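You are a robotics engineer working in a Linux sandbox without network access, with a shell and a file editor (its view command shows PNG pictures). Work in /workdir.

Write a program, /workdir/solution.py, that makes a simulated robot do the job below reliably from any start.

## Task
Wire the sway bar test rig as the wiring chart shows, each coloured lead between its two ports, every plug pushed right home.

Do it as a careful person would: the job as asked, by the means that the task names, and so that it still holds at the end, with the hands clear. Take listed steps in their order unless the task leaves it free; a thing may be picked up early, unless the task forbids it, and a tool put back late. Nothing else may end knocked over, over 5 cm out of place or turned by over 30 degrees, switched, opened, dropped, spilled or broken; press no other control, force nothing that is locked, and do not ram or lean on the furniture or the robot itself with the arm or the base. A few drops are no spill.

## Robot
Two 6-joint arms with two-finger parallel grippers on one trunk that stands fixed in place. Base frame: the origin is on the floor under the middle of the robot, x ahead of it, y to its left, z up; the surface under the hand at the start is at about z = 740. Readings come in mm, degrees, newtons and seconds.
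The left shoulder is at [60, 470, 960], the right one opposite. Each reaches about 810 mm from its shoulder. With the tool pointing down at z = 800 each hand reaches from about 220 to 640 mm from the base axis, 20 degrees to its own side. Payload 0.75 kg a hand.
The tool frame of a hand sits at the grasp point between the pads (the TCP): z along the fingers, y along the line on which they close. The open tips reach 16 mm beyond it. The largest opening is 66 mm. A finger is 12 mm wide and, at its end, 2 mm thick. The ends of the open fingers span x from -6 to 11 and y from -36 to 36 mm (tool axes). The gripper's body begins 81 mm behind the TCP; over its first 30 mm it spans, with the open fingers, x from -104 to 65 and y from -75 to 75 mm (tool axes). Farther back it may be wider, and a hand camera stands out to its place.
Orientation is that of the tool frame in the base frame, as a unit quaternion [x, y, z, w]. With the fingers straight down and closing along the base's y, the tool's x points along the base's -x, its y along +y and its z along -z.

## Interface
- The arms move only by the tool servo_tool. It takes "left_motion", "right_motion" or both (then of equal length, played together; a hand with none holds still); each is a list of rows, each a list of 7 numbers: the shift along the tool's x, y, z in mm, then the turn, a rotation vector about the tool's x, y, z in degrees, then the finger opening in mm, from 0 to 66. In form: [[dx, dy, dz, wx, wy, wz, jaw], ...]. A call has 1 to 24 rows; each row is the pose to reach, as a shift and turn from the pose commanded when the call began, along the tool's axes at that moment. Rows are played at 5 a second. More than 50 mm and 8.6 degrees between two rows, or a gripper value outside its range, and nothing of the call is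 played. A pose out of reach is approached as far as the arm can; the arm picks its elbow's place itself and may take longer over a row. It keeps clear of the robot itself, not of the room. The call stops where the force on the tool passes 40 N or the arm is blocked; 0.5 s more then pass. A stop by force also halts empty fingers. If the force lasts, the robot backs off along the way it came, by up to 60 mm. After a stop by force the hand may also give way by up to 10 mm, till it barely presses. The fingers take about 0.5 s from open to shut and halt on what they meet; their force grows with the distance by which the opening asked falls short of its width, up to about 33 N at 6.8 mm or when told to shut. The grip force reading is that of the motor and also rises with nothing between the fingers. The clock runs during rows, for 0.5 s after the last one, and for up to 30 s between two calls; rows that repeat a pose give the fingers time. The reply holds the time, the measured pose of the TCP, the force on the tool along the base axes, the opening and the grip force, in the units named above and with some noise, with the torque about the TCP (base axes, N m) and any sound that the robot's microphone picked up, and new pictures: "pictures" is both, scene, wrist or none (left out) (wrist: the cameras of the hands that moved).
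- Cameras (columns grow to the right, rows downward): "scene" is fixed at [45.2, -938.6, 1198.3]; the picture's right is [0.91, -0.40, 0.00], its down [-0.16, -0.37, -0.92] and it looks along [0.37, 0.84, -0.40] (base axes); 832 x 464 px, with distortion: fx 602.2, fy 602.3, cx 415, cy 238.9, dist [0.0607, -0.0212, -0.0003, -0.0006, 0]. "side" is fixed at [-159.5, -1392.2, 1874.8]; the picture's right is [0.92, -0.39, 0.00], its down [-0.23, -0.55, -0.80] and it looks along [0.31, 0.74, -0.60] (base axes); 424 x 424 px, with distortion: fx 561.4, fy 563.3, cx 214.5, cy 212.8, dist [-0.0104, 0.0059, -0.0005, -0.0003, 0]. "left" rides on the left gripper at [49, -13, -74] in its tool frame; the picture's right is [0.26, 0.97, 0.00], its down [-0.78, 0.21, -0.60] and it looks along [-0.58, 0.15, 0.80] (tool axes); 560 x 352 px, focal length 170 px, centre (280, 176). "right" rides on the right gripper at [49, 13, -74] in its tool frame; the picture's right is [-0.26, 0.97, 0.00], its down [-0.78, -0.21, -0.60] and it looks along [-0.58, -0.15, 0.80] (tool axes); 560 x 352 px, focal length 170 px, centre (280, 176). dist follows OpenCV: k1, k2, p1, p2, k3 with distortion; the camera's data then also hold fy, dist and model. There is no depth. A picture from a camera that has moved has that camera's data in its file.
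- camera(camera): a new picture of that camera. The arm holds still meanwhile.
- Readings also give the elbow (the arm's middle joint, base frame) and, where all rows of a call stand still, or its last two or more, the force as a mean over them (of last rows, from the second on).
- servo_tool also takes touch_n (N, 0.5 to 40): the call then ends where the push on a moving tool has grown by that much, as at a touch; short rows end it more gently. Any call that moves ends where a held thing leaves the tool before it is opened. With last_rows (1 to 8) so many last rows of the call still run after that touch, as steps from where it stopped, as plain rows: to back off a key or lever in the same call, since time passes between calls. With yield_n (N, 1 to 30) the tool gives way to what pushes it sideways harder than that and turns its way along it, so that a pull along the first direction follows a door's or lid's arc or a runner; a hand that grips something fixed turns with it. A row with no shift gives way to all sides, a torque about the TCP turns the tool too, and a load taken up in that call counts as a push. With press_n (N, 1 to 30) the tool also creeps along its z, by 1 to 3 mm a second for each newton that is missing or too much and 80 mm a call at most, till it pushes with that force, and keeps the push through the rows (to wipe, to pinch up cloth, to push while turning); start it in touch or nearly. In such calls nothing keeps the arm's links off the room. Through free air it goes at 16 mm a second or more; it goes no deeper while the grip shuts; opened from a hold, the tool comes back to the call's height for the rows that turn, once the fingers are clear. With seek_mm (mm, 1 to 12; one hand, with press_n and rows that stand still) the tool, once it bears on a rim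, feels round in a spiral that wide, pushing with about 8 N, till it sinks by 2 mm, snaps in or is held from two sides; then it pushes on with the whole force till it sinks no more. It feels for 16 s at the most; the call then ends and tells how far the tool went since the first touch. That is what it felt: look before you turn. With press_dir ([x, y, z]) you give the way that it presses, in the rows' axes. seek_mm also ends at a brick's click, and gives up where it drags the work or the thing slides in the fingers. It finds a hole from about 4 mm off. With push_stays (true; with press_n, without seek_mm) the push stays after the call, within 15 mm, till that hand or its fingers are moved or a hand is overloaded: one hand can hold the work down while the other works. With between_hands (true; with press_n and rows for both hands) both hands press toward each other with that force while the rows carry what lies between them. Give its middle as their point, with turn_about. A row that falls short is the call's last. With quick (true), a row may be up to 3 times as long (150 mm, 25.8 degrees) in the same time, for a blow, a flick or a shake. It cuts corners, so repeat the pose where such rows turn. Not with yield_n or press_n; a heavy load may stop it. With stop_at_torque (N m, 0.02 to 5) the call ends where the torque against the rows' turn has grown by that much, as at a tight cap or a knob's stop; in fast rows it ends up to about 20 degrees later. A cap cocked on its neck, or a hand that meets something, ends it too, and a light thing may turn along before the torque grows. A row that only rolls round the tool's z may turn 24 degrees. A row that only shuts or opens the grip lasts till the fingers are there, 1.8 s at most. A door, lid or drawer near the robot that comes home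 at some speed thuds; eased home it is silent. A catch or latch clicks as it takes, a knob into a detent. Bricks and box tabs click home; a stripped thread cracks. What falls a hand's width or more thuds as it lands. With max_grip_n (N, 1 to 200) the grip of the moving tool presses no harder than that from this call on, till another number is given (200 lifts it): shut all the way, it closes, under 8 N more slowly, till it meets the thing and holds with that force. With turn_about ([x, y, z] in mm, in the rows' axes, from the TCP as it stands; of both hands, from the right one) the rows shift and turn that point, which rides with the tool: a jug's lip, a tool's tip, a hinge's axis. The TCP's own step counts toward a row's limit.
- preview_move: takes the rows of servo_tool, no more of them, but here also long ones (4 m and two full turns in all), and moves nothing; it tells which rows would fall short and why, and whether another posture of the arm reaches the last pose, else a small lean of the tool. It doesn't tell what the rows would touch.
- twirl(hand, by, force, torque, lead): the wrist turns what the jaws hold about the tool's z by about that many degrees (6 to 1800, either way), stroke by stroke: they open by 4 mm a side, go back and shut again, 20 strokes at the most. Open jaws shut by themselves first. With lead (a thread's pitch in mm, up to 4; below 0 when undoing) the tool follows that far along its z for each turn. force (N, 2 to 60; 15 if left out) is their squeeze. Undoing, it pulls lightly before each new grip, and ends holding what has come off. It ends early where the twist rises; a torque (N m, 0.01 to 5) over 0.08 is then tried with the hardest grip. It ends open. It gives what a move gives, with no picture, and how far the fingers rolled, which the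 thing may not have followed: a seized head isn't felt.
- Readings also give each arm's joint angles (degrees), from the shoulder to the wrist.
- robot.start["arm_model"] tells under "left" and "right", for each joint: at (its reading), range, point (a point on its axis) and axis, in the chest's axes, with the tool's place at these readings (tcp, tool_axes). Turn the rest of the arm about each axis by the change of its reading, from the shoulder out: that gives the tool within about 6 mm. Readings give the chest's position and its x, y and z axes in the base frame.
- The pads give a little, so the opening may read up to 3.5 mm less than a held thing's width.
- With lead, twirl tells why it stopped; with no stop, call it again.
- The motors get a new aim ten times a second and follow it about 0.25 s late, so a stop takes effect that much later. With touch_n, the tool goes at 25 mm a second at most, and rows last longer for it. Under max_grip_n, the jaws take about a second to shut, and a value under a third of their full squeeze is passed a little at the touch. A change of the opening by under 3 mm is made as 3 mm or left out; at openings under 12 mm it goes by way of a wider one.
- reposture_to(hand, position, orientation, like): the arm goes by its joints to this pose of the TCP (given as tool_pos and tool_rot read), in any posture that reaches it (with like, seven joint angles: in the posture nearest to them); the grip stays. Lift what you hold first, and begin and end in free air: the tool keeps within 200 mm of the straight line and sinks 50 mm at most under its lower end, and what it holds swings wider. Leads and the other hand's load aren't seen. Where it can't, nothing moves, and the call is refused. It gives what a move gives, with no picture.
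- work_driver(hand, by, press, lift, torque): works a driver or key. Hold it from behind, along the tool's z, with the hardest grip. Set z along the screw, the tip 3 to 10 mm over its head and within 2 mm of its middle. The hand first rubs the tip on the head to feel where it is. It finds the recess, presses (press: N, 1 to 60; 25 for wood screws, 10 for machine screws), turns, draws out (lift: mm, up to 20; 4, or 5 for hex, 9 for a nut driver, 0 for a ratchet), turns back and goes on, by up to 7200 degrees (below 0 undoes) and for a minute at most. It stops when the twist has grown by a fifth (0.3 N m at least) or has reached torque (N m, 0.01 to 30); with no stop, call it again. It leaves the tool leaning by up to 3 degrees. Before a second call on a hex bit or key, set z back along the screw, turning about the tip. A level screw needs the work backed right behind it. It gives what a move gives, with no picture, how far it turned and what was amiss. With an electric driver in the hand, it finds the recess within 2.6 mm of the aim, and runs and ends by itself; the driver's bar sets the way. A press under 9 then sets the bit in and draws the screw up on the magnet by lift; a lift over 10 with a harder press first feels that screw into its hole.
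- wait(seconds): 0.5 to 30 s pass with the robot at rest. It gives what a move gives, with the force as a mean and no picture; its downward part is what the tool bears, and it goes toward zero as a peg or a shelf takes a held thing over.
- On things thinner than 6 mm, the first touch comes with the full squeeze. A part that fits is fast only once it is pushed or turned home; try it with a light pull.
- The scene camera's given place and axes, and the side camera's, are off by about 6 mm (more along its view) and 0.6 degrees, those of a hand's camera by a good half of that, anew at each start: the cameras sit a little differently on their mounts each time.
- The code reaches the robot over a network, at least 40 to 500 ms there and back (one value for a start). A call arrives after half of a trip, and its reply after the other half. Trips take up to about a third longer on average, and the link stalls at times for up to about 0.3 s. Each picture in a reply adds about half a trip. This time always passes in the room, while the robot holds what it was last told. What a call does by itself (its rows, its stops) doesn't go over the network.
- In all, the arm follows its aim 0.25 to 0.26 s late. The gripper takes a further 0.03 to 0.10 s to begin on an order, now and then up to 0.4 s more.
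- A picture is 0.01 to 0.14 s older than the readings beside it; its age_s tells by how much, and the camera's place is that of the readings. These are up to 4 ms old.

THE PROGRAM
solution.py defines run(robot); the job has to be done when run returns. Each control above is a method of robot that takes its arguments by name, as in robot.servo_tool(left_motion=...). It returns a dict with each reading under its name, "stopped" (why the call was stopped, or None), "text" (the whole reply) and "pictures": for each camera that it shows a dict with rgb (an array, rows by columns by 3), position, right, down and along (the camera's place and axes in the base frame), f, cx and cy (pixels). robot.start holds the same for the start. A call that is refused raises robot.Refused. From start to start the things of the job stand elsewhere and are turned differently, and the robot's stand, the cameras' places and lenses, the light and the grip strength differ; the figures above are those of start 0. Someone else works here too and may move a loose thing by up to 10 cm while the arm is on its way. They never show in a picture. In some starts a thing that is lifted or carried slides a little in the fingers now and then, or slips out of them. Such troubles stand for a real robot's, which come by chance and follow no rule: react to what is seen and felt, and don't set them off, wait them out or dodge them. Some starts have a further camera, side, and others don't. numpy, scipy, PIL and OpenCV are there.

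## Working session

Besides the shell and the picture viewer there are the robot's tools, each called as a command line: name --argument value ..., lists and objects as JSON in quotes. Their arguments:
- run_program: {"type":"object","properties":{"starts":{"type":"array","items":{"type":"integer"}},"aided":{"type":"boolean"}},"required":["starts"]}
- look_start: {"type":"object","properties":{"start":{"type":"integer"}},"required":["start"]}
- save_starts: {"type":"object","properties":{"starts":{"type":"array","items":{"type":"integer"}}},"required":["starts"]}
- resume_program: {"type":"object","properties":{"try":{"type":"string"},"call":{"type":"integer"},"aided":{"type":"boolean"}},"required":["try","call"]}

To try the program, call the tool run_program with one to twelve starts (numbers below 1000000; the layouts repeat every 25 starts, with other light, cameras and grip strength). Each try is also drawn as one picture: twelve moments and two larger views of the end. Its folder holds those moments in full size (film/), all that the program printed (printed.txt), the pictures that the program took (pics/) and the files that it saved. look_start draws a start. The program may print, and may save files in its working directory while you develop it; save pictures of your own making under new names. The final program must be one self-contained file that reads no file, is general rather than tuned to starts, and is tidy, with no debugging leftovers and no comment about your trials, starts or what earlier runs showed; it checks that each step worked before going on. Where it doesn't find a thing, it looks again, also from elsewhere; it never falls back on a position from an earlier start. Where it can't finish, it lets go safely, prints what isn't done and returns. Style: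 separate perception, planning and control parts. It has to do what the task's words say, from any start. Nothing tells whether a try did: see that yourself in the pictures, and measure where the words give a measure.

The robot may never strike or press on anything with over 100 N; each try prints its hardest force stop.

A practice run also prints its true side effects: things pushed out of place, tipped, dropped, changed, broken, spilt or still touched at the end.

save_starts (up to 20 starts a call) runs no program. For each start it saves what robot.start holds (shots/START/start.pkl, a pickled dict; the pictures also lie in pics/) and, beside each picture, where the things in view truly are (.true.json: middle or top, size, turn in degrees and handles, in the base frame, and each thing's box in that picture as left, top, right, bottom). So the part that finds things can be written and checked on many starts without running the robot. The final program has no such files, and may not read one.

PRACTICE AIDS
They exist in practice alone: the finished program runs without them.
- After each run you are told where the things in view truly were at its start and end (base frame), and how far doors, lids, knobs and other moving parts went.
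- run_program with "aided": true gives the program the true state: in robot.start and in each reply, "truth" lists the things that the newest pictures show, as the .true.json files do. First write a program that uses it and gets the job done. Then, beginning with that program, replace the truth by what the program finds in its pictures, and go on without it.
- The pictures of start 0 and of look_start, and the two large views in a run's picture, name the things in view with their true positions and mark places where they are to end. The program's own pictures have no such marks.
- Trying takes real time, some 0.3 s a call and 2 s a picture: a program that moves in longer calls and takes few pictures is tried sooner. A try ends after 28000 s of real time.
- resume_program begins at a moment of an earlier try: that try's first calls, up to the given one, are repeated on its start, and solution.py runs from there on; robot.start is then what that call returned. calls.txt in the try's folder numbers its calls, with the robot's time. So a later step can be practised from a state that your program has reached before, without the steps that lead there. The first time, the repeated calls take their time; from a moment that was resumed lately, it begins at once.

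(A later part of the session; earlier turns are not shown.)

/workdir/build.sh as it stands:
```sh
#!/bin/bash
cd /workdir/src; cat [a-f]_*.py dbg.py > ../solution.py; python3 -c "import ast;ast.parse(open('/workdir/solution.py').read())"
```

```bash
cd /workdir; cat src/d_plan.py
```

```text
# ======================================================================================
# Planning
# ======================================================================================

EASY_POSTURE = np.array([35.0, 25, 90, 0, 65, 35])
COMFORT = np.array([[-70, 120], [-60, 66], [32, 152], [-130, 130], [14, 120], [-165, 165]])
OPEN, PAD_DEPTH, BODY_END = 66.0, 10.0, -16.0
CORD_LENGTH, CARRY_HEIGHT, DRAW_LIFT = 340.0, 70.0, 20.0
MOST_LAYOUTS, MOST_DRAWS = 5, 6  # for each lead
LEAST_X = 265.0  # any nearer, a hand at the table would meet the robot's own platform
TWIST_COST = 6.0  # of taking a plug past its twin: the lead's loop then crosses itself, and the cord curls up
USUAL_HOLD = (hand_pose(-4 * X) @ Pose(-PAD_DEPTH * Z)).inverse()  # a plug's pose in the tool's frame
RIG_SKIN = np.array([[x, y, z] for y in np.arange(-334, 335, 6.0)
                     for x, z in [(0, z) for z in range(-35, 40, 6)] + [(x, 40) for x in range(0, 91, 10)]])
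PLUG_TOP = box_corners(range(-16, 13, 4), (-7, 0, 7), [7])
PLUG_SKIN = np.concatenate([PLUG_TOP, PLUG_TOP - 14 * Z, box_corners(range(-44, -16, 4), (-3, 3), [3])])


def comfortable(joints):
    return ((joints > COMFORT[:, 0]) & (joints < COMFORT[:, 1])).all()


def reaches(calibration, tool):
    """Whether an arm takes a tool pose well clear of its limits."""
    if tool.p[0] < LEAST_X or length(tool @ (-200 * Z) - calibration.kinematics.points[1]) > 630:
        return False
    joints = calibration.joints(tool, EASY_POSTURE)
    return comfortable(joints) and length(calibration.tool(joints).p - tool.p) < 0.5


def clearance(tool, opening, points):
    """About how far the hand stays from some points."""
    local = tool.inverse() @ points
    x, y, z = local.T
    up = 16 - z
    fingers = np.max([-up, abs(x - 2) - np.minimum(6 + 0.36 * up, 28), 0.9 * (abs(y) - opening / 2 - 3 - 0.45 * up)], 0)
    body = np.max([z + 81, abs(x + 20) - 85, abs(y) - 75], 0)
    return np.min([fingers, body, length(local - (49, 0, -74)) - 30], initial=np.inf)


def headroom(held):
    """How far the fingers stay off the rig's top edge when a plug that they hold so is home; below 0, they meet it."""
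    return clearance(at_socket(Pose(), 6) @ held.inverse(), 14, RIG_SKIN)


def count_alike(plug, plugs, reach=20.0):
    return sum(other.colour == plug.colour and length(other.pose.p - plug.pose.p) < reach for other in plugs)


@dataclass
class Seat:
    """What is known of a plug in its socket."""

    snapped: bool = False  # it was heard to snap in, and has not shown well out since
    home: bool = False     # and nothing casts doubt on its being right home
    seen: bool = False     # it was looked at since its cord may last have been pulled
    depth: float = None    # how deep its pin shows


@dataclass
class Bench:
    """What is known of the work."""

    rig: Pose
    wiring: list = None                                # each socket's colour
    order: tuple = COLOURS                             # in which the leads are to be wired
    loose: list = field(default_factory=list)          # the plugs on the table
    filled: dict = field(default_factory=dict)         # the sockets that hold their plug, each with its Seat
    presses: Counter = field(default_factory=Counter)  # how often each socket's plug was gripped anew
    layouts: Counter = field(default_factory=Counter)  # how often a plug of each colour was laid out
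    mishaps: Counter = field(default_factory=Counter)  # how often a move with a plug of each colour went wrong
    failed: list = field(default_factory=list)         # the plugs, as they lay, that could not be taken up
    drawn: list = field(default_factory=list)          # the plugs, as they lay, that were to be drawn out by their cord

    def unfinished(self):
        return [socket for socket in range(12) if not self.filled.get(socket, Seat()).home]

    def obstacles(self):
        seated = [at_socket(self.rig, socket) @ PLUG_SKIN for socket in self.filled]
        return np.concatenate([self.rig @ RIG_SKIN, *seated])

    def sockets(self, colour):
        return [socket for socket in range(12) if self.wiring[socket] == colour]

    def wired(self):
        return [colour for colour in COLOURS if not self.empty(colour)]

    def empty(self, colour):
        return [socket for socket in self.sockets(colour) if socket not in self.filled]

    def anchors(self, colour):
        """Where a lead's cord hangs on a plug in the rig."""
        return [at_socket(self.rig, socket) @ (-PIN_TIP * X) for socket in self.filled if self.wiring[socket] == colour]

    def doubt(self, place, hard):
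        """Notes that the leads which run past a place may have been pulled. After a hard pull, a look won't do."""
        y = (self.rig.inverse() @ place)[1]
        for socket, seat in self.filled.items():
            upper, lower = SOCKET_Y[self.sockets(self.wiring[socket])]
            if lower - 50 < y < upper + 50:
                seat.seen, seat.home = False, seat.home and not hard

    def missing(self):
        """How many plugs are neither in a socket nor known to lie somewhere."""
        return 12 - len(self.filled) - len(self.loose)

    def failures(self, plug):
        return count_alike(plug, self.failed)

    def may_draw(self, plug):
        return count_alike(plug, self.drawn) < 2 and count_alike(plug, self.drawn, np.inf) < MOST_DRAWS

    def view(self, picture):
        """A view of the table, without the plugs that stick in the rig."""
        return View(picture, self.rig, [at_socket(self.rig, socket) @ PLUG_SPACE for socket in self.filled])

    def sticks_in_rig(self, plug, view):
        """Whether a plug that seems to lie at the rig's foot sticks in a socket; if so, that is noted."""
        for socket in self.empty(plug.colour):
            near = length((at_socket(self.rig, socket).p - plug.pose.p)[:2]) < 25 and self.presses[socket] < 3
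            depth = near and seated_depth(View(view.picture, self.rig), plug.colour, self.rig, socket)
            if depth and depth > 6:
                dbg("STICKS", socket, depth)
                self.filled[socket] = Seat(depth=depth)
                return True
        return False

    def update(self, view):
        """Replaces what was known of the loose plugs in a view by what it shows."""
        loose = []
        for colour in filter(self.empty, COLOURS):
            found = [plug for plug in find_plugs(view, colour, self.rig) if not self.sticks_in_rig(plug, view)]
            found += [replace(plug, match=0.98 * plug.match)
                      for plug in self.loose if plug.colour == colour and not view.shows_well(plug.pose)]
            found = sorted(distinct(found), key=lambda plug: 0.05 * self.failures(plug) - plug.trust)
            loose += found[:len(self.empty(colour))]
        self.loose = distinct(loose)


def plan_look(arm, point, distance=115.0, heading=0.0):
    """A tool pose from which the hand's camera sees a point of the table from high above, or None."""
    for tilt, roll in ((0, 0), (10, 0), (20, 0), (10, 12), (20, 12), (10, 24), (20, 24), (30, 24)):
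        axes = hand_pose(point, heading, tilt, -arm.sign * roll)
        tool = axes @ Pose((-8, 0, -distance / -axes.R[2, 2]))
        if reaches(arm.calibration, tool):
            return tool
    return None


@dataclass
class Grip:
    """A firm grip has the plug's body, pin forward; any other only serves to lay the plug out better."""

    tool: Pose
    opening: float
    cost: float = 0.0
    firm: bool = True
    crowded: bool = False                           # something lies beside the plug, between the fingers
    up: np.ndarray = field(default_factory=Z.copy)  # the way from which the fingers come


def grip_pose(plug_pose, rig, tilt, along=-4.0, lift=0.0, swing=0.0, roll=0.0):
    """The tool pose for a place along a plug, with the fingers' ends at least `lift` over the table."""
    tool = plug_pose @ hand_pose(along * X, swing, tilt, roll) @ Pose(-PAD_DEPTH * Z)
    lowest = (tool @ box_corners((-3, 8), (-8, 8), [16]))[:, 2].min()
    return tool.shifted(max(0, table_height(rig) + lift - lowest) * Z)


def grip_places(plug, bench):
    """Places along a plug for the fingers, the best first, as (cost, along, opening, crowded).

    After a failure the fingers try another place, and after more they take the boot.
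    """
    places, failures = [], bench.failures(plug)
    others = [other.pose @ PLUG_TOP for other in bench.loose if length(other.pose.p - plug.pose.p) > 12]
    x, y, _ = (plug.pose.inverse() @ np.reshape(others, (-1, 3))).T
    for along, opening in [*itertools.product((-4, -7, -1, -10, 2, 5), (26, 20)), (-22, 20), (-22, 15)]:
        level = abs(AROUND_X - along) <= 8
        on_top = plug.clutter[level & (abs(AROUND_Y) <= 5)].mean()
        beside = plug.clutter[level & (abs(AROUND_Y) > 8) & (abs(AROUND_Y) <= opening / 2 + 3)].mean()
        meets_plug = ((abs(x - along) < 8) & (abs(y) < opening / 2 + 4)).any()
        cost = 6 * on_top + 4 * beside + 6 * meets_plug + 0.03 * abs(along + 4) + 0.1 * (opening < 26)
        places.append((cost + (failures if along > BODY_END else 1.5), along, opening, beside > 0.08))
    places.sort()
    return [place for place in places if failures % 2 == 0 or abs(place[1] - places[0][1]) > 5]


def plan_grip(arm, plug, bench):
    """The best grip on a loose plug, or None. Where a cord lies beside it, the fingers stay over that cord."""
    obstacles, places = bench.obstacles(), grip_places(plug, bench)
    obstacles = obstacles[length(obstacles - plug.pose.p) < 200]
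    for swing, roll in itertools.product((0, 180), (0, 18, -18)):
        tilts = [tilt for tilt in (20, 10, 30, 0, 40, -10)
                 if reaches(arm.calibration, grip_pose(plug.pose, bench.rig, tilt, -4, 10, swing, roll))]
        up, grips = (plug.pose @ hand_pose(0 * X, swing, 0, roll)).R @ -Z, []
        for (cost, along, opening, crowded), tilt in itertools.product(places, tilts):
            on_body = along > BODY_END
            tool = grip_pose(plug.pose, bench.rig, tilt, along, 4.0 * (crowded and on_body), swing, roll)
            room = 3 if swing or roll else headroom(tool.inverse() @ plug.pose)
            firm = on_body and not (swing or roll) and 0 <= tilt <= 30 and room > -7
            grips += [Grip(tool, opening, cost + 0.08 * max(0, 3 - room) + 0.5 * (not firm), firm, crowded, up)]
        for grip in sorted(grips, key=lambda grip: grip.cost):
            if min(clearance(grip.tool.shifted(height * up), grip.opening, obstacles) for height in (0, 15, 30)) > 1.5:
                return grip
    return None


def plan_roll(arm, socket, held, rig):
    """The least roll about its pin with which an arm brings a held plug home in a socket, or None."""
    for roll in -arm.sign * np.array([0, 8, 16, 22, 28]):
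        if reaches(arm.calibration, at_socket(rig, socket, PIN_LENGTH + 8, roll) @ held.inverse()):
            return roll
    return None


def burial(place, socket, rig):
    """How far, from 0 to 1, a place on the table lies under a socket's plug and the raised part of its cord."""
    x, y, _ = rig.inverse() @ place - SOCKETS[socket]
    return np.exp(-(y / 36) ** 4) * ramp(x, -135, -70)


def in_loop(place, colour, bench):
    """How far, from 0 to 1, a place lies within the loop that a wired lead forms with the rig."""
    (x, y, _), (upper, lower) = bench.rig.inverse() @ place, SOCKET_Y[bench.sockets(colour)]
    return ramp(x, -175, -140) * ramp(min(upper - y, y - lower), -35, -10)


def caught(place, colour, wired, bench):
    """How far, from 0 to 1, a plug of one colour at a place is caught once the lead of another is wired.

    It is caught under that lead's plugs, and in its loop if it must go to a socket outside, which would hook its cord.
    Of a lead that is half wired, only the plug that is still to come counts.
    """
    first, last = bench.sockets(wired)
    leaves = any(not first < socket < last for socket in bench.empty(colour))
    buried = max(burial(place, socket, bench.rig) for socket in bench.empty(wired) or (first, last))
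    return max(leaves * in_loop(place, wired, bench), buried)


def plan_order(bench):
    """The order of the leads that catches the fewest plugs. Begun ones come first, and the rest isn't changed idly."""
    harm = Counter({(first, later): 0.1 for later, first in itertools.combinations(bench.order, 2)})
    for plug, first in itertools.product(bench.loose, COLOURS):
        harm[first, plug.colour] += caught(plug.pose.p, plug.colour, first, bench)
    empty = {colour: len(bench.empty(colour)) for colour in COLOURS}
    return min(itertools.permutations(COLOURS), key=lambda order: (
        [empty[colour] for colour in order], sum(harm[pair] for pair in itertools.combinations(order, 2))))


def awkwardness(plug, socket, bench):
    """How much a plug's way to a socket would twist its lead, or drag or cover its loose twin."""
    twin = next((other.pose.p for other in bench.loose if other.colour == plug.colour and other is not plug), None)
    if twin is None:
        return 0.0
    seated, on_the_left = at_socket(bench.rig, socket).p, plug.pose.p[1] > twin[1]
    swaps_ends = on_the_left != (socket == bench.sockets(plug.colour)[0])
    passes_twin = on_the_left != (seated[1] > twin[1])
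    return length(twin - seated) / 250 + TWIST_COST * (swaps_ends + passes_twin) + 5 * burial(twin, socket, bench.rig)


@dataclass
class Move:
    """An arm takes a plug to a socket, or lays it out on the table for a taker; with neither, it draws it out."""

    cost: float
    arm: object
    plug: Plug
    socket: int = None
    taker: object = None


def grip_options(arms, plugs, bench, busy):
    """The ways to take up any of some plugs, as (cost, arm, plug, grip).

    A plug that is hard to grip, or caught by a wired lead, is rather drawn out by its cord; then the grip is None.
    """
    for plug in plugs:
        grips = {arm: grip for arm in arms if (grip := plan_grip(arm, plug, bench))}
        risk = 0.5 * bench.failures(plug) + 2 * (1 - plug.trust)
        trapped = any(caught(plug.pose.p, plug.colour, colour, bench) > 0.6 for colour in bench.wired())
        if bench.may_draw(plug) and (trapped or all(grip.cost > 1.8 for grip in grips.values())):
            yield risk + 1.5, max(arms, key=lambda arm: arm.sign * plug.pose.p[1]), plug, None
        else:
            yield from ((risk + grip.cost + 0.2 * (arm is not busy), arm, plug, grip) for arm, grip in grips.items())


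def plan_lead(arms, colour, bench, busy):
    """The best next move of a lead's own, or None."""
    moves, options = [], grip_options(arms, [plug for plug in bench.loose if plug.colour == colour], bench, busy)
    for (cost, arm, plug, grip), socket in itertools.product(options, bench.empty(colour)):
        cost += awkwardness(plug, socket, bench)
        rolls = {taker: plan_roll(taker, socket, USUAL_HOLD, bench.rig) for taker in arms}
        if not (grip and grip.firm):
            moves.append(Move(cost + 2.5, arm, plug, taker=grip and arm))
        elif rolls[arm] is not None:
            moves.append(Move(cost + abs(rolls[arm]) / 40, arm, plug, socket))
        else:
            moves += [Move(cost + 2.5, arm, plug, taker=taker) for taker in arms if rolls[taker] is not None]
    return min(moves, key=lambda move: move.cost, default=None)


def plan_move(arms, bench, busy):
    """The next move, or None. The leads are wired one by one, and what each would catch is first laid aside."""
    bench.order = plan_order(bench)
    colours = sorted(bench.order, key=lambda colour: bench.mishaps[colour] // 8)
    move = next(filter(None, (plan_lead(arms, colour, bench, busy) for colour in colours)), None)
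    if move is None or move.socket is None:
        return move

    def in_the_way(plug):
        if plug is move.plug or bench.failures(plug) >= 3 or bench.layouts[plug.colour] >= MOST_LAYOUTS:
            return False
        if plug.colour == move.plug.colour:
            return burial(plug.pose.p, move.socket, bench.rig) > 0.4
        return caught(plug.pose.p, plug.colour, move.plug.colour, bench) > 0.4

    clearings = [Move(cost + 3 * (not (grip and grip.firm)), arm, plug, taker=grip and arm)
                 for cost, arm, plug, grip in grip_options(arms, filter(in_the_way, bench.loose), bench, busy)]
    return min(clearings, key=lambda move: move.cost, default=move)


def plan_draw(arms, plug, cord, bench):
    """How a plug is drawn out to a clear place on its cord: the arm, its grip there and the tool's shift; or None."""
    rig, obstacles, options = bench.rig, bench.obstacles(), []
    for (place, way, clutter), swerve, share in itertools.product(cord, (0, 30, -30, 60, -60), (1, 0.7, 0.4)):
        shift = -share * (way + 25) * lying(place.p, place.heading + swerve).R[:, 0]
        slack = [CORD_LENGTH - way - length(place.p + shift - anchor) for anchor in bench.anchors(plug.colour)]
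        passed = np.linspace(place.p, place.p + shift, 3)
        loops = sum(max(in_loop(point, colour, bench) for point in passed) for colour in bench.wired())
        cost = 3 * clutter + way / 150 + abs(swerve) / 60 + 2 * (1 - share) + 1.5 * loops
        cost += count_alike(plug, bench.drawn) * ramp(way, 90, 60)
        if clutter < 0.7 and min(slack, default=1) > 0 and (place.p + shift)[0] > LEAST_X:
            options.append((cost, place, shift))
    for _, place, shift in sorted(options, key=lambda option: option[0])[:60]:
        for tilt, swing, arm in itertools.product((10, 0, 20), (0, 180), arms):
            tool = grip_pose(place, rig, tilt, 0, -1.5, swing)
            if all(reaches(arm.calibration, pose) and clearance(pose, 20, obstacles) > 4
                   for pose in (tool, tool.shifted(shift + DRAW_LIFT * Z))):
                return arm, Grip(tool, 20), shift
    return None


def plan_place(move, bench):
    """About where a plug is laid out: each further time nearer to its taker's side, since its cord draws it back."""
    y = move.plug.pose.p[1] if move.taker is move.arm else 60 * move.taker.sign
    further = 20 * (bench.layouts[move.plug.colour] % 4)
    return np.array([bench.rig.p[0] - 150, y + np.clip(200 * move.taker.sign - y, -further, further)])


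def cord_strain(start, place, colour, bench):
    """What it costs the cord that its plug goes from one place to another, and the heading it would give it there.

    A cord that hangs on a plug in the rig is best left no slack to curl in. A loose twin is not dragged or passed.
    """
    twins = [plug.pose @ (-PIN_TIP * X) for plug in bench.loose if plug.colour == colour]
    for end in bench.anchors(colour) + twins:
        slack = CORD_LENGTH - length(place - end)
        if twins:
            cost = TWIST_COST * ((start[1] > end[1]) != (place[1] > end[1])) + 3 * ramp(slack, 35, -50)
        else:
            cost = ramp(slack, 70, 160) + 10 * ramp(slack, 35, 0)
        return cost, ramp(slack, 200, 130) * np.clip((place[1] - end[1]) / 3, -45, 45)
    return 0.0, 0.0


def plan_spot(arm, taker, held, bench, view, near):
    """Where an arm lays a held plug on bare table so that `taker` can grip it: the tool's pose, or None."""
    rig, obstacles, start = bench.rig, bench.obstacles(), arm.tool @ held.pose @ (-PIN_TIP * X)
    xs, ys = rig.p[0] + np.arange(-230, -50.0, 2), near[1] + np.arange(-130, 131.0, 2)
    busy = 1 - view.from_above(~view.hidden * (1 - view.things), xs, ys, table_height(rig) + 2)
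    busy = 8 * cv2.GaussianBlur(busy, (0, 0), 6) + 12 * cv2.GaussianBlur(busy, (0, 0), 13)
    spots, earlier = [], bench.order[:bench.order.index(held.colour)]
    for i, j in itertools.product(range(0, len(xs), 5), range(0, len(ys), 5)):
        place = np.array([xs[i], ys[j], table_height(rig) + PLUG_HALF_WIDTH])
        cost, easy = cord_strain(start, place, held.colour, bench)
        cost += busy[i, j] + length(place[:2] - near) / (200 if taker is arm else 70)
        cost += 3 * ramp(rig.p[0] - xs[i], 135, 60) + 0.5 * ramp(rig.p[0] - xs[i], 200, 230)
        cost += sum(ramp(length(plug.pose.p - place), 70, 30) for plug in bench.loose)
        cost += 5 * max((in_loop(place + 15 * X, colour, bench) for colour in earlier), default=0)
        spots += [(cost + abs(heading - easy) / 60, *place, heading) for heading in (0, 25, -25, 45, -45, 80, -80)]
    for _, *place, heading in sorted(spots)[:2000]:
        pose = lying(place, heading)
        if all(any(reaches(taker.calibration, grip_pose(pose.shifted(aside * Y), rig, tilt)) for tilt in (20, 10, 0))
               for aside in (-25, 25)):
            for roll in (0, 10, 20):
                tool = (pose @ Pose((1 + roll / 5) * Z, turn(-arm.sign * roll * X))) @ held.pose.inverse()
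                if reaches(arm.calibration, tool) and clearance(tool, 30, obstacles) > 8:
                    return tool
    return None


def plan_carry(start, held, goal, bench):
    """The tool's way with a plug: back out from under what lies on its front, up, and along behind the sockets."""
    rig, plug, path = bench.rig, start @ held, [start]
    if plug.p[2] < rig.p[2] - 15:
        low = start.shifted(5 * Z)
        buried = any(burial(plug.p, socket, rig) > 0.2 for socket in bench.filled)
        out = buried * max(0, (rig.inverse() @ plug @ (PIN_TIP * X))[0] + 50) * X
        ways = [low.shifted(-way) for way in (25 * unit(plug.R[:, 0] * [1, 1, 0]) + out, out)]
        path = [low] + [way for way in ways if clearance(way, 14, bench.obstacles()) > 3 and way.p[0] <= low.p[0]][:1]
    start, level, back = path[-1], table_height(rig) + CARRY_HEIGHT, rig.p[0] - 82
    path += [start.shifted(max(0, level - 15 - start.p[2]) * Z)]
    return path + [Pose((min(pose.p[0], back), pose.p[1], level), pose.R) for pose in (start, goal)] + [goal]


def plan_retreat(tool, held, path, rig):
    """The way back along a path on which a plug has snagged, and on along the table, out from under any cord."""
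    passed = path[:max(1, np.argmin([length(pose.p - tool.p) for pose in path]))]
    plug = passed[0] @ held
    low = passed[0].shifted(min(0, table_height(rig) + PLUG_HALF_WIDTH + 4 - plug.p[2]) * Z)
    return passed[::-1] + [low], low.shifted(-np.clip(plug.p[0] - rig.p[0] + 160, 0, 90) * X)
```

```bash
cd /workdir; ./build.sh; cp -r src dev/src_v8; cat dev/b3.sh; grep -n "MOST_STEPS" solution.py
```

```text
#!/bin/bash
# one line per move
python3 - "$@" <<'P'
import sys,re
for run in sys.argv[1:]:
    print('==',run); out=[]; ns=0
    for l in open('/workdir/runs/%s/dbg.txt'%run):
        w=l.split()
        if len(w)<2 or w[1] in('creep','lined','down','rings'): continue
        if w[1]=='MOVE': out.append(' '.join([w[0],w[2][0]]+w[3:]).replace(' None','')); np_=0
        elif w[1]=='PRESS': out.append(re.sub(r'snapped=|home=|seen=|depth=|rue|alse|(?<=\.\d)\d+','',l.strip())); np_=0
        elif w[1]=='survey': out.append(l.strip().replace("'","").replace('.0','')[:110])
        elif not out: continue
        elif w[1]=='plug': m=re.search(r'\] (\S+) moved \[(.*?)\] (\S+) grip \[\s*(\S+).*?\] (\d+) (\S+)(.*)',l); out[-1]+=' h%.0f mv%s t%s al%s c%s%s'%(float(m[1]),m[2].split()[0],m[3],m[4],m[6],m[7].rstrip())
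        elif w[1]=='gap': out[-1]+=' g'+w[2][:-1]
        elif w[1]=='touch': out[-1]+=' T'
        elif w[1]=='push': out[-1]=re.sub(r' p\S*$','',out[-1])+' p%s:%s%s'%(w[2],','.join('%.0f'%float(x) for x in re.search(r'\[(.*?)\]',l)[1].split()),'S'*('SNAP' in l))
        elif w[1]=='seated': out[-1]+=' s%s:%.0f'%(w[2],float(w[4]))+'?'*(float(w[5])<.7 or float(w[6])<150)
        elif w[1]=='STOP': out[-1]+=' STOP'+''.join(re.findall(r'\d+ N',l)[:1])
        else: out[-1]+=' '+' '.join(w[1:])[:60]
    print('\n'.join(o[:260] for o in out))
P
1466:MOST_STEPS = 100
1850:        for _ in range(MOST_STEPS):
```

run_program --starts '[22,47,72,17,42,38,37,39,40,41,43,44]'

```text
start 22: the program ran to its end; ended at 1974 s after 992 calls; force stops 1, the hardest at 41 N; side effects: none; picture: runs/034_start22/film.png
truly, at the start (base frame, mm): red test lead middle [342.0, 299.0, 744.0]; red plug middle [485.0, 301.0, 747.0], turned -96.0 degrees; red plug middle [449.0, 238.0, 747.0], turned -97.0 degrees; yellow test lead middle [339.0, 331.0, 745.0]; yellow plug middle [455.0, 403.0, 747.0], turned -68.0 degrees; yellow plug middle [465.0, 351.0, 747.0], turned -65.0 degrees; black test lead middle [382.0, 16.0, 743.0]; black plug middle [491.0, 90.0, 747.0], turned -68.0 degrees; black plug middle [512.0, 38.0, 747.0], turned -68.0 degrees; white test lead middle [309.0, 188.0, 743.0]; white plug middle [442.0, 194.0, 747.0], turned -99.0 degrees; white plug middle [432.0, 139.0, 747.0], turned -99.0 degrees; blue test lead middle [292.0, -123.0, 745.0]; blue plug middle [416.0, -170.0, 747.0], turned -125.0 degrees; blue plug middle [386.0, -219.0, 747.0], turned -121.0 degrees; green test lead middle [350.0, -140.0, 743.0]
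truly, at the end (base frame, mm): red test lead middle [430.0, 296.0, 761.0]; red plug middle [528.0, 400.0, 776.0], turned -90.0 degrees; red plug middle [528.0, 275.0, 776.0], turned -90.0 degrees; yellow test lead middle [449.0, 214.0, 772.0]; yellow plug middle [528.0, 60.0, 776.0], turned -91.0 degrees; yellow plug middle [528.0, 355.0, 776.0], turned -89.0 degrees; black test lead middle [422.0, 95.0, 757.0]; black plug middle [528.0, 15.0, 776.0], turned -90.0 degrees; black plug middle [528.0, 185.0, 776.0], turned -90.0 degrees; white test lead middle [422.0, 116.0, 759.0]; white plug middle [528.0, 230.0, 776.0], turned -90.0 degrees; white plug middle [528.0, -30.0, 776.0], turned -90.0 degrees; blue test lead middle [402.0, -140.0, 757.0]; blue plug middle [528.0, -75.0, 776.0], turned -90.0 degrees; blue plug middle [528.0, -200.0, 776.0], turned -90.0 degrees; green test lead middle [427.0, -6.0, 759.0]
Looking again, since the plug is not held so that it can go in.
Looking again, since the black plug was not gripped well.
Looking again, since the fingers came down on something.
Looking again, since the plug did not go in.
Looking again, since the plug did not go in.
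All six leads are wired as the chart shows, and all twelve plugs have snapped home.
calls 993 clock 1974.2 real 2546 setbacks 5

start 47: the program ran to its end; ended at 1369 s after 757 calls; force stops 0; side effects: none; picture: runs/034_start47/film.png
truly, at the start (base frame, mm): red test lead middle [342.0, 299.0, 744.0]; red plug middle [485.0, 301.0, 747.0], turned -96.0 degrees; red plug middle [449.0, 238.0, 747.0], turned -97.0 degrees; yellow test lead middle [339.0, 331.0, 745.0]; yellow plug middle [454.0, 403.0, 747.0], turned -68.0 degrees; yellow plug middle [465.0, 351.0, 747.0], turned -65.0 degrees; black test lead middle [382.0, 16.0, 743.0]; black plug middle [491.0, 91.0, 747.0], turned -68.0 degrees; black plug middle [512.0, 39.0, 747.0], turned -68.0 degrees; white test lead middle [309.0, 188.0, 743.0]; white plug middle [441.0, 195.0, 747.0], turned -99.0 degrees; white plug middle [432.0, 139.0, 747.0], turned -99.0 degrees; blue test lead middle [292.0, -123.0, 745.0]; blue plug middle [416.0, -170.0, 747.0], turned -125.0 degrees; blue plug middle [386.0, -219.0, 747.0], turned -121.0 degrees; green test lead middle [350.0, -140.0, 743.0]
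truly, at the end (base frame, mm): red test lead middle [433.0, 281.0, 757.0]; red plug middle [528.0, 400.0, 776.0], turned -90.0 degrees; red plug middle [528.0, 275.0, 776.0], turned -90.0 degrees; yellow test lead middle [436.0, 210.0, 765.0]; yellow plug middle [528.0, 355.0, 776.0], turned -91.0 degrees; yellow plug middle [528.0, 61.0, 776.0], turned -91.0 degrees; black test lead middle [407.0, 103.0, 753.0]; black plug middle [528.0, 185.0, 776.0], turned -90.0 degrees; black plug middle [528.0, 15.0, 776.0], turned -90.0 degrees; white test lead middle [420.0, 98.0, 756.0]; white plug middle [528.0, 230.0, 776.0], turned -90.0 degrees; white plug middle [528.0, -30.0, 776.0], turned -90.0 degrees; blue test lead middle [402.0, -134.0, 757.0]; blue plug middle [528.0, -75.0, 776.0], turned -90.0 degrees; blue plug middle [528.0, -200.0, 776.0], turned -91.0 degrees; green test lead middle [426.0, -7.0, 759.0]
Looking again, since the yellow plug does not show from close by.
Looking again, since the fingers came down on something.
All six leads are wired as the chart shows, and all twelve plugs have snapped home.
calls 758 clock 1368.9 real 1723 setbacks 2

start 72: the program ran to its end; ended at 1361 s after 708 calls; force stops 0; side effects: none; picture: runs/034_start72/film.png
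truly, at the start (base frame, mm): red test lead middle [342.0, 299.0, 744.0]; red plug middle [485.0, 301.0, 747.0], turned -96.0 degrees; red plug middle [449.0, 238.0, 747.0], turned -97.0 degrees; yellow test lead middle [339.0, 331.0, 745.0]; yellow plug middle [455.0, 403.0, 747.0], turned -68.0 degrees; yellow plug middle [465.0, 351.0, 747.0], turned -65.0 degrees; black test lead middle [382.0, 16.0, 743.0]; black plug middle [491.0, 90.0, 747.0], turned -68.0 degrees; black plug middle [512.0, 38.0, 747.0], turned -68.0 degrees; white test lead middle [309.0, 188.0, 743.0]; white plug middle [442.0, 194.0, 747.0], turned -99.0 degrees; white plug middle [432.0, 139.0, 747.0], turned -99.0 degrees; blue test lead middle [292.0, -123.0, 745.0]; blue plug middle [416.0, -170.0, 747.0], turned -125.0 degrees; blue plug middle [386.0, -219.0, 747.0], turned -121.0 degrees; green test lead middle [350.0, -140.0, 743.0]
truly, at the end (base frame, mm): red test lead middle [417.0, 307.0, 757.0]; red plug middle [528.0, 400.0, 776.0], turned -90.0 degrees; red plug middle [528.0, 275.0, 776.0], turned -90.0 degrees; yellow test lead middle [427.0, 211.0, 758.0]; yellow plug middle [528.0, 355.0, 776.0], turned -90.0 degrees; yellow plug middle [528.0, 60.0, 776.0], turned -90.0 degrees; black test lead middle [406.0, 104.0, 753.0]; black plug middle [528.0, 185.0, 776.0], turned -90.0 degrees; black plug middle [528.0, 15.0, 776.0], turned -90.0 degrees; white test lead middle [419.0, 100.0, 757.0]; white plug middle [528.0, 230.0, 776.0], turned -90.0 degrees; white plug middle [528.0, -30.0, 776.0], turned -91.0 degrees; blue test lead middle [402.0, -136.0, 757.0]; blue plug middle [528.0, -75.0, 776.0], turned -90.0 degrees; blue plug middle [528.0, -200.0, 776.0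], turned -90.0 degrees; green test lead middle [427.0, -8.0, 759.0]
All six leads are wired as the chart shows, and all twelve plugs have snapped home.
calls 709 clock 1360.4 real 1754 setbacks 0

start 17: the program ran to its end; ended at 1382 s after 698 calls; force stops 0; side effects: none; picture: runs/034_start17/film.png
truly, at the start (base frame, mm): red test lead middle [314.0, 104.0, 743.0]; red plug middle [446.0, 122.0, 747.0], turned -94.0 degrees; red plug middle [442.0, 87.0, 747.0], turned -87.0 degrees; yellow test lead middle [301.0, 146.0, 745.0]; yellow plug middle [400.0, 235.0, 747.0], turned -59.0 degrees; yellow plug middle [418.0, 201.0, 747.0], turned -51.0 degrees; black test lead middle [357.0, -137.0, 743.0]; black plug middle [487.0, -115.0, 747.0], turned -93.0 degrees; black plug middle [485.0, -171.0, 747.0], turned -93.0 degrees; white test lead middle [345.0, 20.0, 743.0]; white plug middle [478.0, 8.0, 747.0], turned -108.0 degrees; white plug middle [459.0, -44.0, 747.0], turned -111.0 degrees; blue test lead middle [270.0, -356.0, 743.0]; blue plug middle [401.0, -360.0, 747.0], turned -99.0 degrees; blue plug middle [390.0, -414.0, 747.0], turned -107.0 degrees; green test lead middle [307.0, -270.0, 743.0]
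truly, at the end (base frame, mm): red test lead middle [402.0, 138.0, 756.0]; red plug middle [528.0, 200.0, 776.0], turned -90.0 degrees; red plug middle [528.0, 75.0, 776.0], turned -90.0 degrees; yellow test lead middle [425.0, 5.0, 761.0]; yellow plug middle [528.0, 155.0, 776.0], turned -90.0 degrees; yellow plug middle [528.0, -140.0, 776.0], turned -91.0 degrees; black test lead middle [406.0, -102.0, 754.0]; black plug middle [528.0, -15.0, 776.0], turned -90.0 degrees; black plug middle [528.0, -185.0, 776.0], turned -90.0 degrees; white test lead middle [418.0, -99.0, 757.0]; white plug middle [528.0, 30.0, 776.0], turned -90.0 degrees; white plug middle [528.0, -230.0, 776.0], turned -90.0 degrees; blue test lead middle [402.0, -340.0, 757.0]; blue plug middle [528.0, -275.0, 776.0], turned -91.0 degrees; blue plug middle [528.0, -400.0, 776.0], turned -90.0 degrees; green test lead middle [426.0, -211.0, 760.0]
Looking again, since the yellow plug does not show from close by.
Looking again, since the yellow plug was not gripped well.
All six leads are wired as the chart shows, and all twelve plugs have snapped home.
calls 699 clock 1381.9 real 1663 setbacks 2

start 42: the program ran to its end; ended at 1120 s after 626 calls; force stops 0; side effects: none; picture: runs/034_start42/film.png
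truly, at the start (base frame, mm): red test lead middle [314.0, 104.0, 743.0]; red plug middle [446.0, 122.0, 747.0], turned -94.0 degrees; red plug middle [442.0, 87.0, 747.0], turned -87.0 degrees; yellow test lead middle [301.0, 146.0, 745.0]; yellow plug middle [400.0, 235.0, 747.0], turned -59.0 degrees; yellow plug middle [418.0, 201.0, 747.0], turned -51.0 degrees; black test lead middle [357.0, -137.0, 743.0]; black plug middle [488.0, -115.0, 747.0], turned -93.0 degrees; black plug middle [485.0, -171.0, 747.0], turned -93.0 degrees; white test lead middle [345.0, 20.0, 743.0]; white plug middle [478.0, 8.0, 747.0], turned -108.0 degrees; white plug middle [459.0, -43.0, 747.0], turned -111.0 degrees; blue test lead middle [270.0, -355.0, 743.0]; blue plug middle [401.0, -360.0, 747.0], turned -99.0 degrees; blue plug middle [390.0, -414.0, 747.0], turned -107.0 degrees; green test lead middle [307.0, -270.0, 743.0]
truly, at the end (base frame, mm): red test lead middle [401.0, 138.0, 757.0]; red plug middle [528.0, 200.0, 776.0], turned -90.0 degrees; red plug middle [528.0, 75.0, 776.0], turned -90.0 degrees; yellow test lead middle [432.0, 5.0, 769.0]; yellow plug middle [528.0, -140.0, 776.0], turned -137.0 degrees; yellow plug middle [528.0, 155.0, 776.0], turned -90.0 degrees; black test lead middle [406.0, -101.0, 754.0]; black plug middle [528.0, -15.0, 776.0], turned -90.0 degrees; black plug middle [528.0, -185.0, 776.0], turned -90.0 degrees; white test lead middle [418.0, -99.0, 757.0]; white plug middle [528.0, 30.0, 776.0], turned -90.0 degrees; white plug middle [528.0, -230.0, 776.0], turned -90.0 degrees; blue test lead middle [402.0, -339.0, 757.0]; blue plug middle [528.0, -275.0, 776.0], turned -90.0 degrees; blue plug middle [528.0, -400.0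, 776.0], turned -90.0 degrees; green test lead middle [426.0, -209.0, 760.0]
All six leads are wired as the chart shows, and all twelve plugs have snapped home.
calls 627 clock 1120.0 real 1471 setbacks 0

start 38: the program ran to its end; ended at 1138 s after 643 calls; force stops 0; side effects: none; picture: runs/034_start38/film.png
truly, at the start (base frame, mm): red test lead middle [334.0, 66.0, 743.0]; red plug middle [455.0, 101.0, 747.0], turned -75.0 degrees; red plug middle [469.0, 47.0, 747.0], turned -75.0 degrees; yellow test lead middle [366.0, 277.0, 743.0]; yellow plug middle [499.0, 285.0, 747.0], turned -98.0 degrees; yellow plug middle [490.0, 230.0, 747.0], turned -98.0 degrees; black test lead middle [291.0, -142.0, 743.0]; black plug middle [422.0, -126.0, 747.0], turned -95.0 degrees; black plug middle [417.0, -182.0, 747.0], turned -95.0 degrees; white test lead middle [278.0, -33.0, 743.0]; white plug middle [396.0, 28.0, 747.0], turned -75.0 degrees; white plug middle [411.0, -26.0, 747.0], turned -75.0 degrees; blue test lead middle [309.0, -468.0, 743.0]; blue plug middle [427.0, -408.0, 747.0], turned -75.0 degrees; blue plug middle [442.0, -462.0, 747.0], turned -75.0 degrees; green test lead middle [272.0, -305.0, 743.0]
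truly, at the end (base frame, mm): red test lead middle [404.0, 155.0, 756.0]; red plug middle [528.0, 200.0, 776.0], turned -90.0 degrees; red plug middle [528.0, 75.0, 776.0], turned -90.0 degrees; yellow test lead middle [425.0, 8.0, 758.0]; yellow plug middle [528.0, 155.0, 776.0], turned -90.0 degrees; yellow plug middle [528.0, -140.0, 776.0], turned -91.0 degrees; black test lead middle [406.0, -98.0, 754.0]; black plug middle [528.0, -15.0, 776.0], turned -90.0 degrees; black plug middle [528.0, -185.0, 776.0], turned -90.0 degrees; white test lead middle [448.0, -103.0, 767.0]; white plug middle [528.0, 30.0, 776.0], turned -90.0 degrees; white plug middle [528.0, -230.0, 776.0], turned -90.0 degrees; blue test lead middle [402.0, -335.0, 757.0]; blue plug middle [528.0, -275.0, 776.0], turned -90.0 degrees; blue plug middle [528.0, -400.0, 776.0], turned -90.0 degrees; green test lead middle [427.0, -207.0, 759.0]
Looking again, since the black plug was not gripped well.
All six leads are wired as the chart shows, and all twelve plugs have snapped home.
calls 644 clock 1137.9 real 1483 setbacks 1

start 37: the program ran to its end; ended at 1209 s after 726 calls; force stops 0; side effects: none; picture: runs/034_start37/film.png
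truly, at the start (base frame, mm): red test lead middle [293.0, 101.0, 743.0]; red plug middle [426.0, 126.0, 747.0], turned -88.0 degrees; red plug middle [419.0, 73.0, 747.0], turned -96.0 degrees; yellow test lead middle [354.0, 192.0, 743.0]; yellow plug middle [473.0, 253.0, 747.0], turned -74.0 degrees; yellow plug middle [487.0, 199.0, 747.0], turned -73.0 degrees; black test lead middle [287.0, -107.0, 743.0]; black plug middle [414.0, -146.0, 747.0], turned -119.0 degrees; black plug middle [386.0, -194.0, 747.0], turned -111.0 degrees; white test lead middle [340.0, -2.0, 743.0]; white plug middle [468.0, 32.0, 747.0], turned -87.0 degrees; white plug middle [471.0, -24.0, 747.0], turned -87.0 degrees; blue test lead middle [310.0, -461.0, 743.0]; blue plug middle [416.0, -382.0, 747.0], turned -65.0 degrees; blue plug middle [439.0, -433.0, 747.0], turned -65.0 degrees; green test lead middle [371.0, -132.0, 744.0]
truly, at the end (base frame, mm): red test lead middle [402.0, 135.0, 756.0]; red plug middle [528.0, 200.0, 776.0], turned -90.0 degrees; red plug middle [528.0, 75.0, 776.0], turned -90.0 degrees; yellow test lead middle [425.0, 8.0, 762.0]; yellow plug middle [528.0, 155.0, 776.0], turned -89.0 degrees; yellow plug middle [528.0, -140.0, 776.0], turned -90.0 degrees; black test lead middle [413.0, -82.0, 760.0]; black plug middle [528.0, -15.0, 776.0], turned -92.0 degrees; black plug middle [528.0, -185.0, 776.0], turned -90.0 degrees; white test lead middle [418.0, -100.0, 757.0]; white plug middle [528.0, 30.0, 776.0], turned -90.0 degrees; white plug middle [528.0, -230.0, 776.0], turned -90.0 degrees; blue test lead middle [402.0, -335.0, 756.0]; blue plug middle [528.0, -275.0, 776.0], turned -90.0 degrees; blue plug middle [528.0, -400.0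, 776.0], turned -90.0 degrees; green test lead middle [427.0, -206.0, 758.0]
Looking again, since the plug did not go in.
All six leads are wired as the chart shows, and all twelve plugs have snapped home.
calls 727 clock 1208.5 real 1627 setbacks 1

start 39: the program ran to its end; ended at 1219 s after 649 calls; force stops 0; side effects: none; picture: runs/034_start39/film.png
truly, at the start (base frame, mm): red test lead middle [320.0, 54.0, 743.0]; red plug middle [450.0, 85.0, 747.0], turned -89.0 degrees; red plug middle [450.0, 29.0, 747.0], turned -90.0 degrees; yellow test lead middle [322.0, 223.0, 743.0]; yellow plug middle [451.0, 195.0, 747.0], turned -114.0 degrees; yellow plug middle [428.0, 144.0, 747.0], turned -114.0 degrees; black test lead middle [343.0, -151.0, 743.0]; black plug middle [475.0, -157.0, 747.0], turned -105.0 degrees; black plug middle [461.0, -211.0, 747.0], turned -105.0 degrees; white test lead middle [322.0, -18.0, 744.0]; white plug middle [448.0, -45.0, 747.0], turned -115.0 degrees; white plug middle [434.0, -91.0, 747.0], turned -118.0 degrees; blue test lead middle [273.0, -410.0, 743.0]; blue plug middle [404.0, -386.0, 747.0], turned -91.0 degrees; blue plug middle [402.0, -442.0, 747.0], turned -91.0 degrees; green test lead middle [358.0, -307.0, 743.0]
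truly, at the end (base frame, mm): red test lead middle [420.0, 88.0, 760.0]; red plug middle [528.0, 200.0, 776.0], turned -90.0 degrees; red plug middle [528.0, 75.0, 776.0], turned -90.0 degrees; yellow test lead middle [425.0, 13.0, 761.0]; yellow plug middle [528.0, 155.0, 776.0], turned -90.0 degrees; yellow plug middle [528.0, -140.0, 776.0], turned -90.0 degrees; black test lead middle [406.0, -98.0, 755.0]; black plug middle [528.0, -15.0, 776.0], turned -90.0 degrees; black plug middle [528.0, -185.0, 776.0], turned -90.0 degrees; white test lead middle [418.0, -99.0, 757.0]; white plug middle [528.0, 30.0, 776.0], turned -89.0 degrees; white plug middle [528.0, -230.0, 776.0], turned -90.0 degrees; blue test lead middle [402.0, -339.0, 757.0]; blue plug middle [528.0, -275.0, 776.0], turned -91.0 degrees; blue plug middle [528.0, -400.0, 776.0], turned -90.0 degrees; green test lead middle [427.0, -207.0, 759.0]
Looking again, since there is no plug in the socket.
All six leads are wired as the chart shows, and all twelve plugs have snapped home.
calls 650 clock 1218.5 real 1530 setbacks 1

start 40: the program ran to its end; ended at 1318 s after 714 calls; force stops 0; side effects: none; picture: runs/034_start40/film.png
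truly, at the start (base frame, mm): red test lead middle [378.0, 107.0, 748.0]; red plug middle [507.0, 84.0, 747.0], turned -112.0 degrees; red plug middle [486.0, 32.0, 747.0], turned -112.0 degrees; yellow test lead middle [280.0, 124.0, 743.0]; yellow plug middle [412.0, 130.0, 747.0], turned -100.0 degrees; yellow plug middle [403.0, 74.0, 747.0], turned -100.0 degrees; black test lead middle [379.0, -233.0, 743.0]; black plug middle [478.0, -145.0, 747.0], turned -61.0 degrees; black plug middle [505.0, -194.0, 747.0], turned -61.0 degrees; white test lead middle [346.0, -46.0, 743.0]; white plug middle [478.0, -32.0, 747.0], turned -96.0 degrees; white plug middle [472.0, -88.0, 747.0], turned -96.0 degrees; blue test lead middle [392.0, -523.0, 743.0]; blue plug middle [483.0, -426.0, 747.0], turned -55.0 degrees; blue plug middle [515.0, -471.0, 747.0], turned -55.0 degrees; green test lead middle [368.0, -339.0, 743.0]
truly, at the end (base frame, mm): red test lead middle [404.0, 119.0, 761.0]; red plug middle [528.0, 200.0, 776.0], turned -90.0 degrees; red plug middle [528.0, 75.0, 776.0], turned -90.0 degrees; yellow test lead middle [428.0, 16.0, 763.0]; yellow plug middle [528.0, 155.0, 776.0], turned -90.0 degrees; yellow plug middle [528.0, -140.0, 776.0], turned -90.0 degrees; black test lead middle [406.0, -97.0, 754.0]; black plug middle [528.0, -15.0, 776.0], turned -90.0 degrees; black plug middle [528.0, -185.0, 776.0], turned -90.0 degrees; white test lead middle [418.0, -100.0, 757.0]; white plug middle [528.0, 30.0, 776.0], turned -90.0 degrees; white plug middle [528.0, -230.0, 776.0], turned -90.0 degrees; blue test lead middle [402.0, -335.0, 757.0]; blue plug middle [528.0, -275.0, 776.0], turned -90.0 degrees; blue plug middle [528.0,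 -400.0, 776.0], turned -90.0 degrees; green test lead middle [426.0, -207.0, 759.0]
Looking again, since the arm was stopped on its way.
Looking again, since the arm was stopped on its way.
Looking again, since the arm was stopped on its way.
All six leads are wired as the chart shows, and all twelve plugs have snapped home.
calls 715 clock 1317.8 real 1714 setbacks 3

start 41: the program ran to its end; ended at 1397 s after 817 calls; force stops 0; side effects: none; picture: runs/034_start41/film.png
truly, at the start (base frame, mm): red test lead middle [371.0, 106.0, 744.0]; red plug middle [506.0, 117.0, 747.0], turned -95.0 degrees; red plug middle [494.0, 63.0, 747.0], turned -99.0 degrees; yellow test lead middle [359.0, 155.0, 744.0]; yellow plug middle [449.0, 227.0, 747.0], turned -78.0 degrees; yellow plug middle [503.0, 188.0, 747.0], turned -68.0 degrees; black test lead middle [304.0, -173.0, 743.0]; black plug middle [435.0, -147.0, 747.0], turned -92.0 degrees; black plug middle [433.0, -203.0, 747.0], turned -92.0 degrees; white test lead middle [305.0, -78.0, 743.0]; white plug middle [408.0, 5.0, 747.0], turned -63.0 degrees; white plug middle [434.0, -45.0, 747.0], turned -62.0 degrees; blue test lead middle [386.0, -325.0, 744.0]; blue plug middle [513.0, -367.0, 747.0], turned -122.0 degrees; blue plug middle [484.0, -415.0, 747.0], turned -118.0 degrees; green test lead middle [345.0, -303.0, 744.0]
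truly, at the end (base frame, mm): red test lead middle [432.0, 79.0, 757.0]; red plug middle [528.0, 200.0, 776.0], turned -89.0 degrees; red plug middle [528.0, 75.0, 776.0], turned -90.0 degrees; yellow test lead middle [430.0, 14.0, 759.0]; yellow plug middle [528.0, 155.0, 776.0], turned -90.0 degrees; yellow plug middle [528.0, -140.0, 776.0], turned -90.0 degrees; black test lead middle [406.0, -97.0, 753.0]; black plug middle [528.0, -15.0, 776.0], turned -90.0 degrees; black plug middle [528.0, -185.0, 776.0], turned -90.0 degrees; white test lead middle [448.0, -103.0, 767.0]; white plug middle [528.0, 30.0, 776.0], turned -90.0 degrees; white plug middle [528.0, -230.0, 776.0], turned -90.0 degrees; blue test lead middle [434.0, -363.0, 754.0]; blue plug middle [528.0, -400.0, 776.0], turned -90.0 degrees; blue plug middle [528.0, -275.0, 776.0], turned -90.0 degrees; green test lead middle [427.0, -206.0, 757.0]
Looking again, since the blue cord was not gripped alone.
Looking again, since the blue cord was not gripped alone.
All six leads are wired as the chart shows, and all twelve plugs have snapped home.
calls 818 clock 1396.8 real 1994 setbacks 2

start 43: the program ran to its end; ended at 1006 s after 534 calls; force stops 0; side effects: none; picture: runs/034_start43/film.png
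truly, at the start (base frame, mm): red test lead middle [345.0, 56.0, 744.0]; red plug middle [457.0, 118.0, 747.0], turned -71.0 degrees; red plug middle [481.0, 71.0, 747.0], turned -80.0 degrees; yellow test lead middle [389.0, 269.0, 743.0]; yellow plug middle [522.0, 259.0, 747.0], turned -107.0 degrees; yellow plug middle [506.0, 205.0, 747.0], turned -107.0 degrees; black test lead middle [342.0, -111.0, 743.0]; black plug middle [475.0, -112.0, 747.0], turned -103.0 degrees; black plug middle [463.0, -167.0, 747.0], turned -103.0 degrees; white test lead middle [346.0, 5.0, 744.0]; white plug middle [489.0, -14.0, 747.0], turned -105.0 degrees; white plug middle [446.0, -60.0, 747.0], turned -102.0 degrees; blue test lead middle [355.0, -372.0, 743.0]; blue plug middle [485.0, -398.0, 747.0], turned -113.0 degrees; blue plug middle [463.0, -449.0, 747.0], turned -113.0 degrees; green test lead middle [285.0, -228.0, 743.0]
truly, at the end (base frame, mm): red test lead middle [415.0, 98.0, 758.0]; red plug middle [528.0, 200.0, 776.0], turned -90.0 degrees; red plug middle [528.0, 75.0, 776.0], turned -89.0 degrees; yellow test lead middle [425.0, 7.0, 761.0]; yellow plug middle [528.0, 155.0, 776.0], turned -90.0 degrees; yellow plug middle [528.0, -140.0, 776.0], turned -90.0 degrees; black test lead middle [406.0, -98.0, 754.0]; black plug middle [528.0, -15.0, 776.0], turned -90.0 degrees; black plug middle [528.0, -185.0, 776.0], turned -90.0 degrees; white test lead middle [422.0, -83.0, 759.0]; white plug middle [528.0, 30.0, 776.0], turned -90.0 degrees; white plug middle [528.0, -230.0, 776.0], turned -90.0 degrees; blue test lead middle [402.0, -335.0, 757.0]; blue plug middle [528.0, -275.0, 776.0], turned -90.0 degrees; blue plug middle [528.0,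 -400.0, 776.0], turned -90.0 degrees; green test lead middle [427.0, -207.0, 759.0]
Looking again, since the black plug does not show from close by.
All six leads are wired as the chart shows, and all twelve plugs have snapped home.
calls 535 clock 1005.6 real 1327 setbacks 1

start 44: the program ran to its end; ended at 1420 s after 750 calls; force stops 0; side effects: none; picture: runs/034_start44/film.png
truly, at the start (base frame, mm): red test lead middle [312.0, 32.0, 743.0]; red plug middle [422.0, 106.0, 747.0], turned -68.0 degrees; red plug middle [443.0, 54.0, 747.0], turned -68.0 degrees; yellow test lead middle [334.0, 217.0, 743.0]; yellow plug middle [466.0, 228.0, 747.0], turned -97.0 degrees; yellow plug middle [459.0, 173.0, 747.0], turned -97.0 degrees; black test lead middle [315.0, -161.0, 743.0]; black plug middle [448.0, -143.0, 747.0], turned -95.0 degrees; black plug middle [441.0, -199.0, 747.0], turned -95.0 degrees; white test lead middle [350.0, -115.0, 744.0]; white plug middle [454.0, -35.0, 747.0], turned -67.0 degrees; white plug middle [482.0, -85.0, 747.0], turned -65.0 degrees; blue test lead middle [287.0, -460.0, 743.0]; blue plug middle [389.0, -376.0, 747.0], turned -63.0 degrees; blue plug middle [415.0, -426.0, 747.0], turned -63.0 degrees; green test lead middle [343.0, -317.0, 743.0]
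truly, at the end (base frame, mm): red test lead middle [420.0, 86.0, 759.0]; red plug middle [528.0, 200.0, 776.0], turned -90.0 degrees; red plug middle [528.0, 75.0, 776.0], turned -90.0 degrees; yellow test lead middle [430.0, 13.0, 760.0]; yellow plug middle [528.0, 155.0, 776.0], turned -90.0 degrees; yellow plug middle [528.0, -140.0, 776.0], turned -90.0 degrees; black test lead middle [422.0, -106.0, 756.0]; black plug middle [528.0, -15.0, 776.0], turned -89.0 degrees; black plug middle [528.0, -185.0, 776.0], turned -90.0 degrees; white test lead middle [454.0, -73.0, 764.0]; white plug middle [528.0, 30.0, 776.0], turned -90.0 degrees; white plug middle [528.0, -229.0, 776.0], turned -91.0 degrees; blue test lead middle [402.0, -340.0, 757.0]; blue plug middle [528.0, -275.0, 776.0], turned -90.0 degrees; blue plug middle [528.0, -400.0, 776.0], turned -90.0 degrees; green test lead middle [427.0, -207.0, 758.0]
Looking again, since the fingers came down on something.
All six leads are wired as the chart shows, and all twelve plugs have snapped home.
calls 751 clock 1419.7 real 1898 setbacks 1
```

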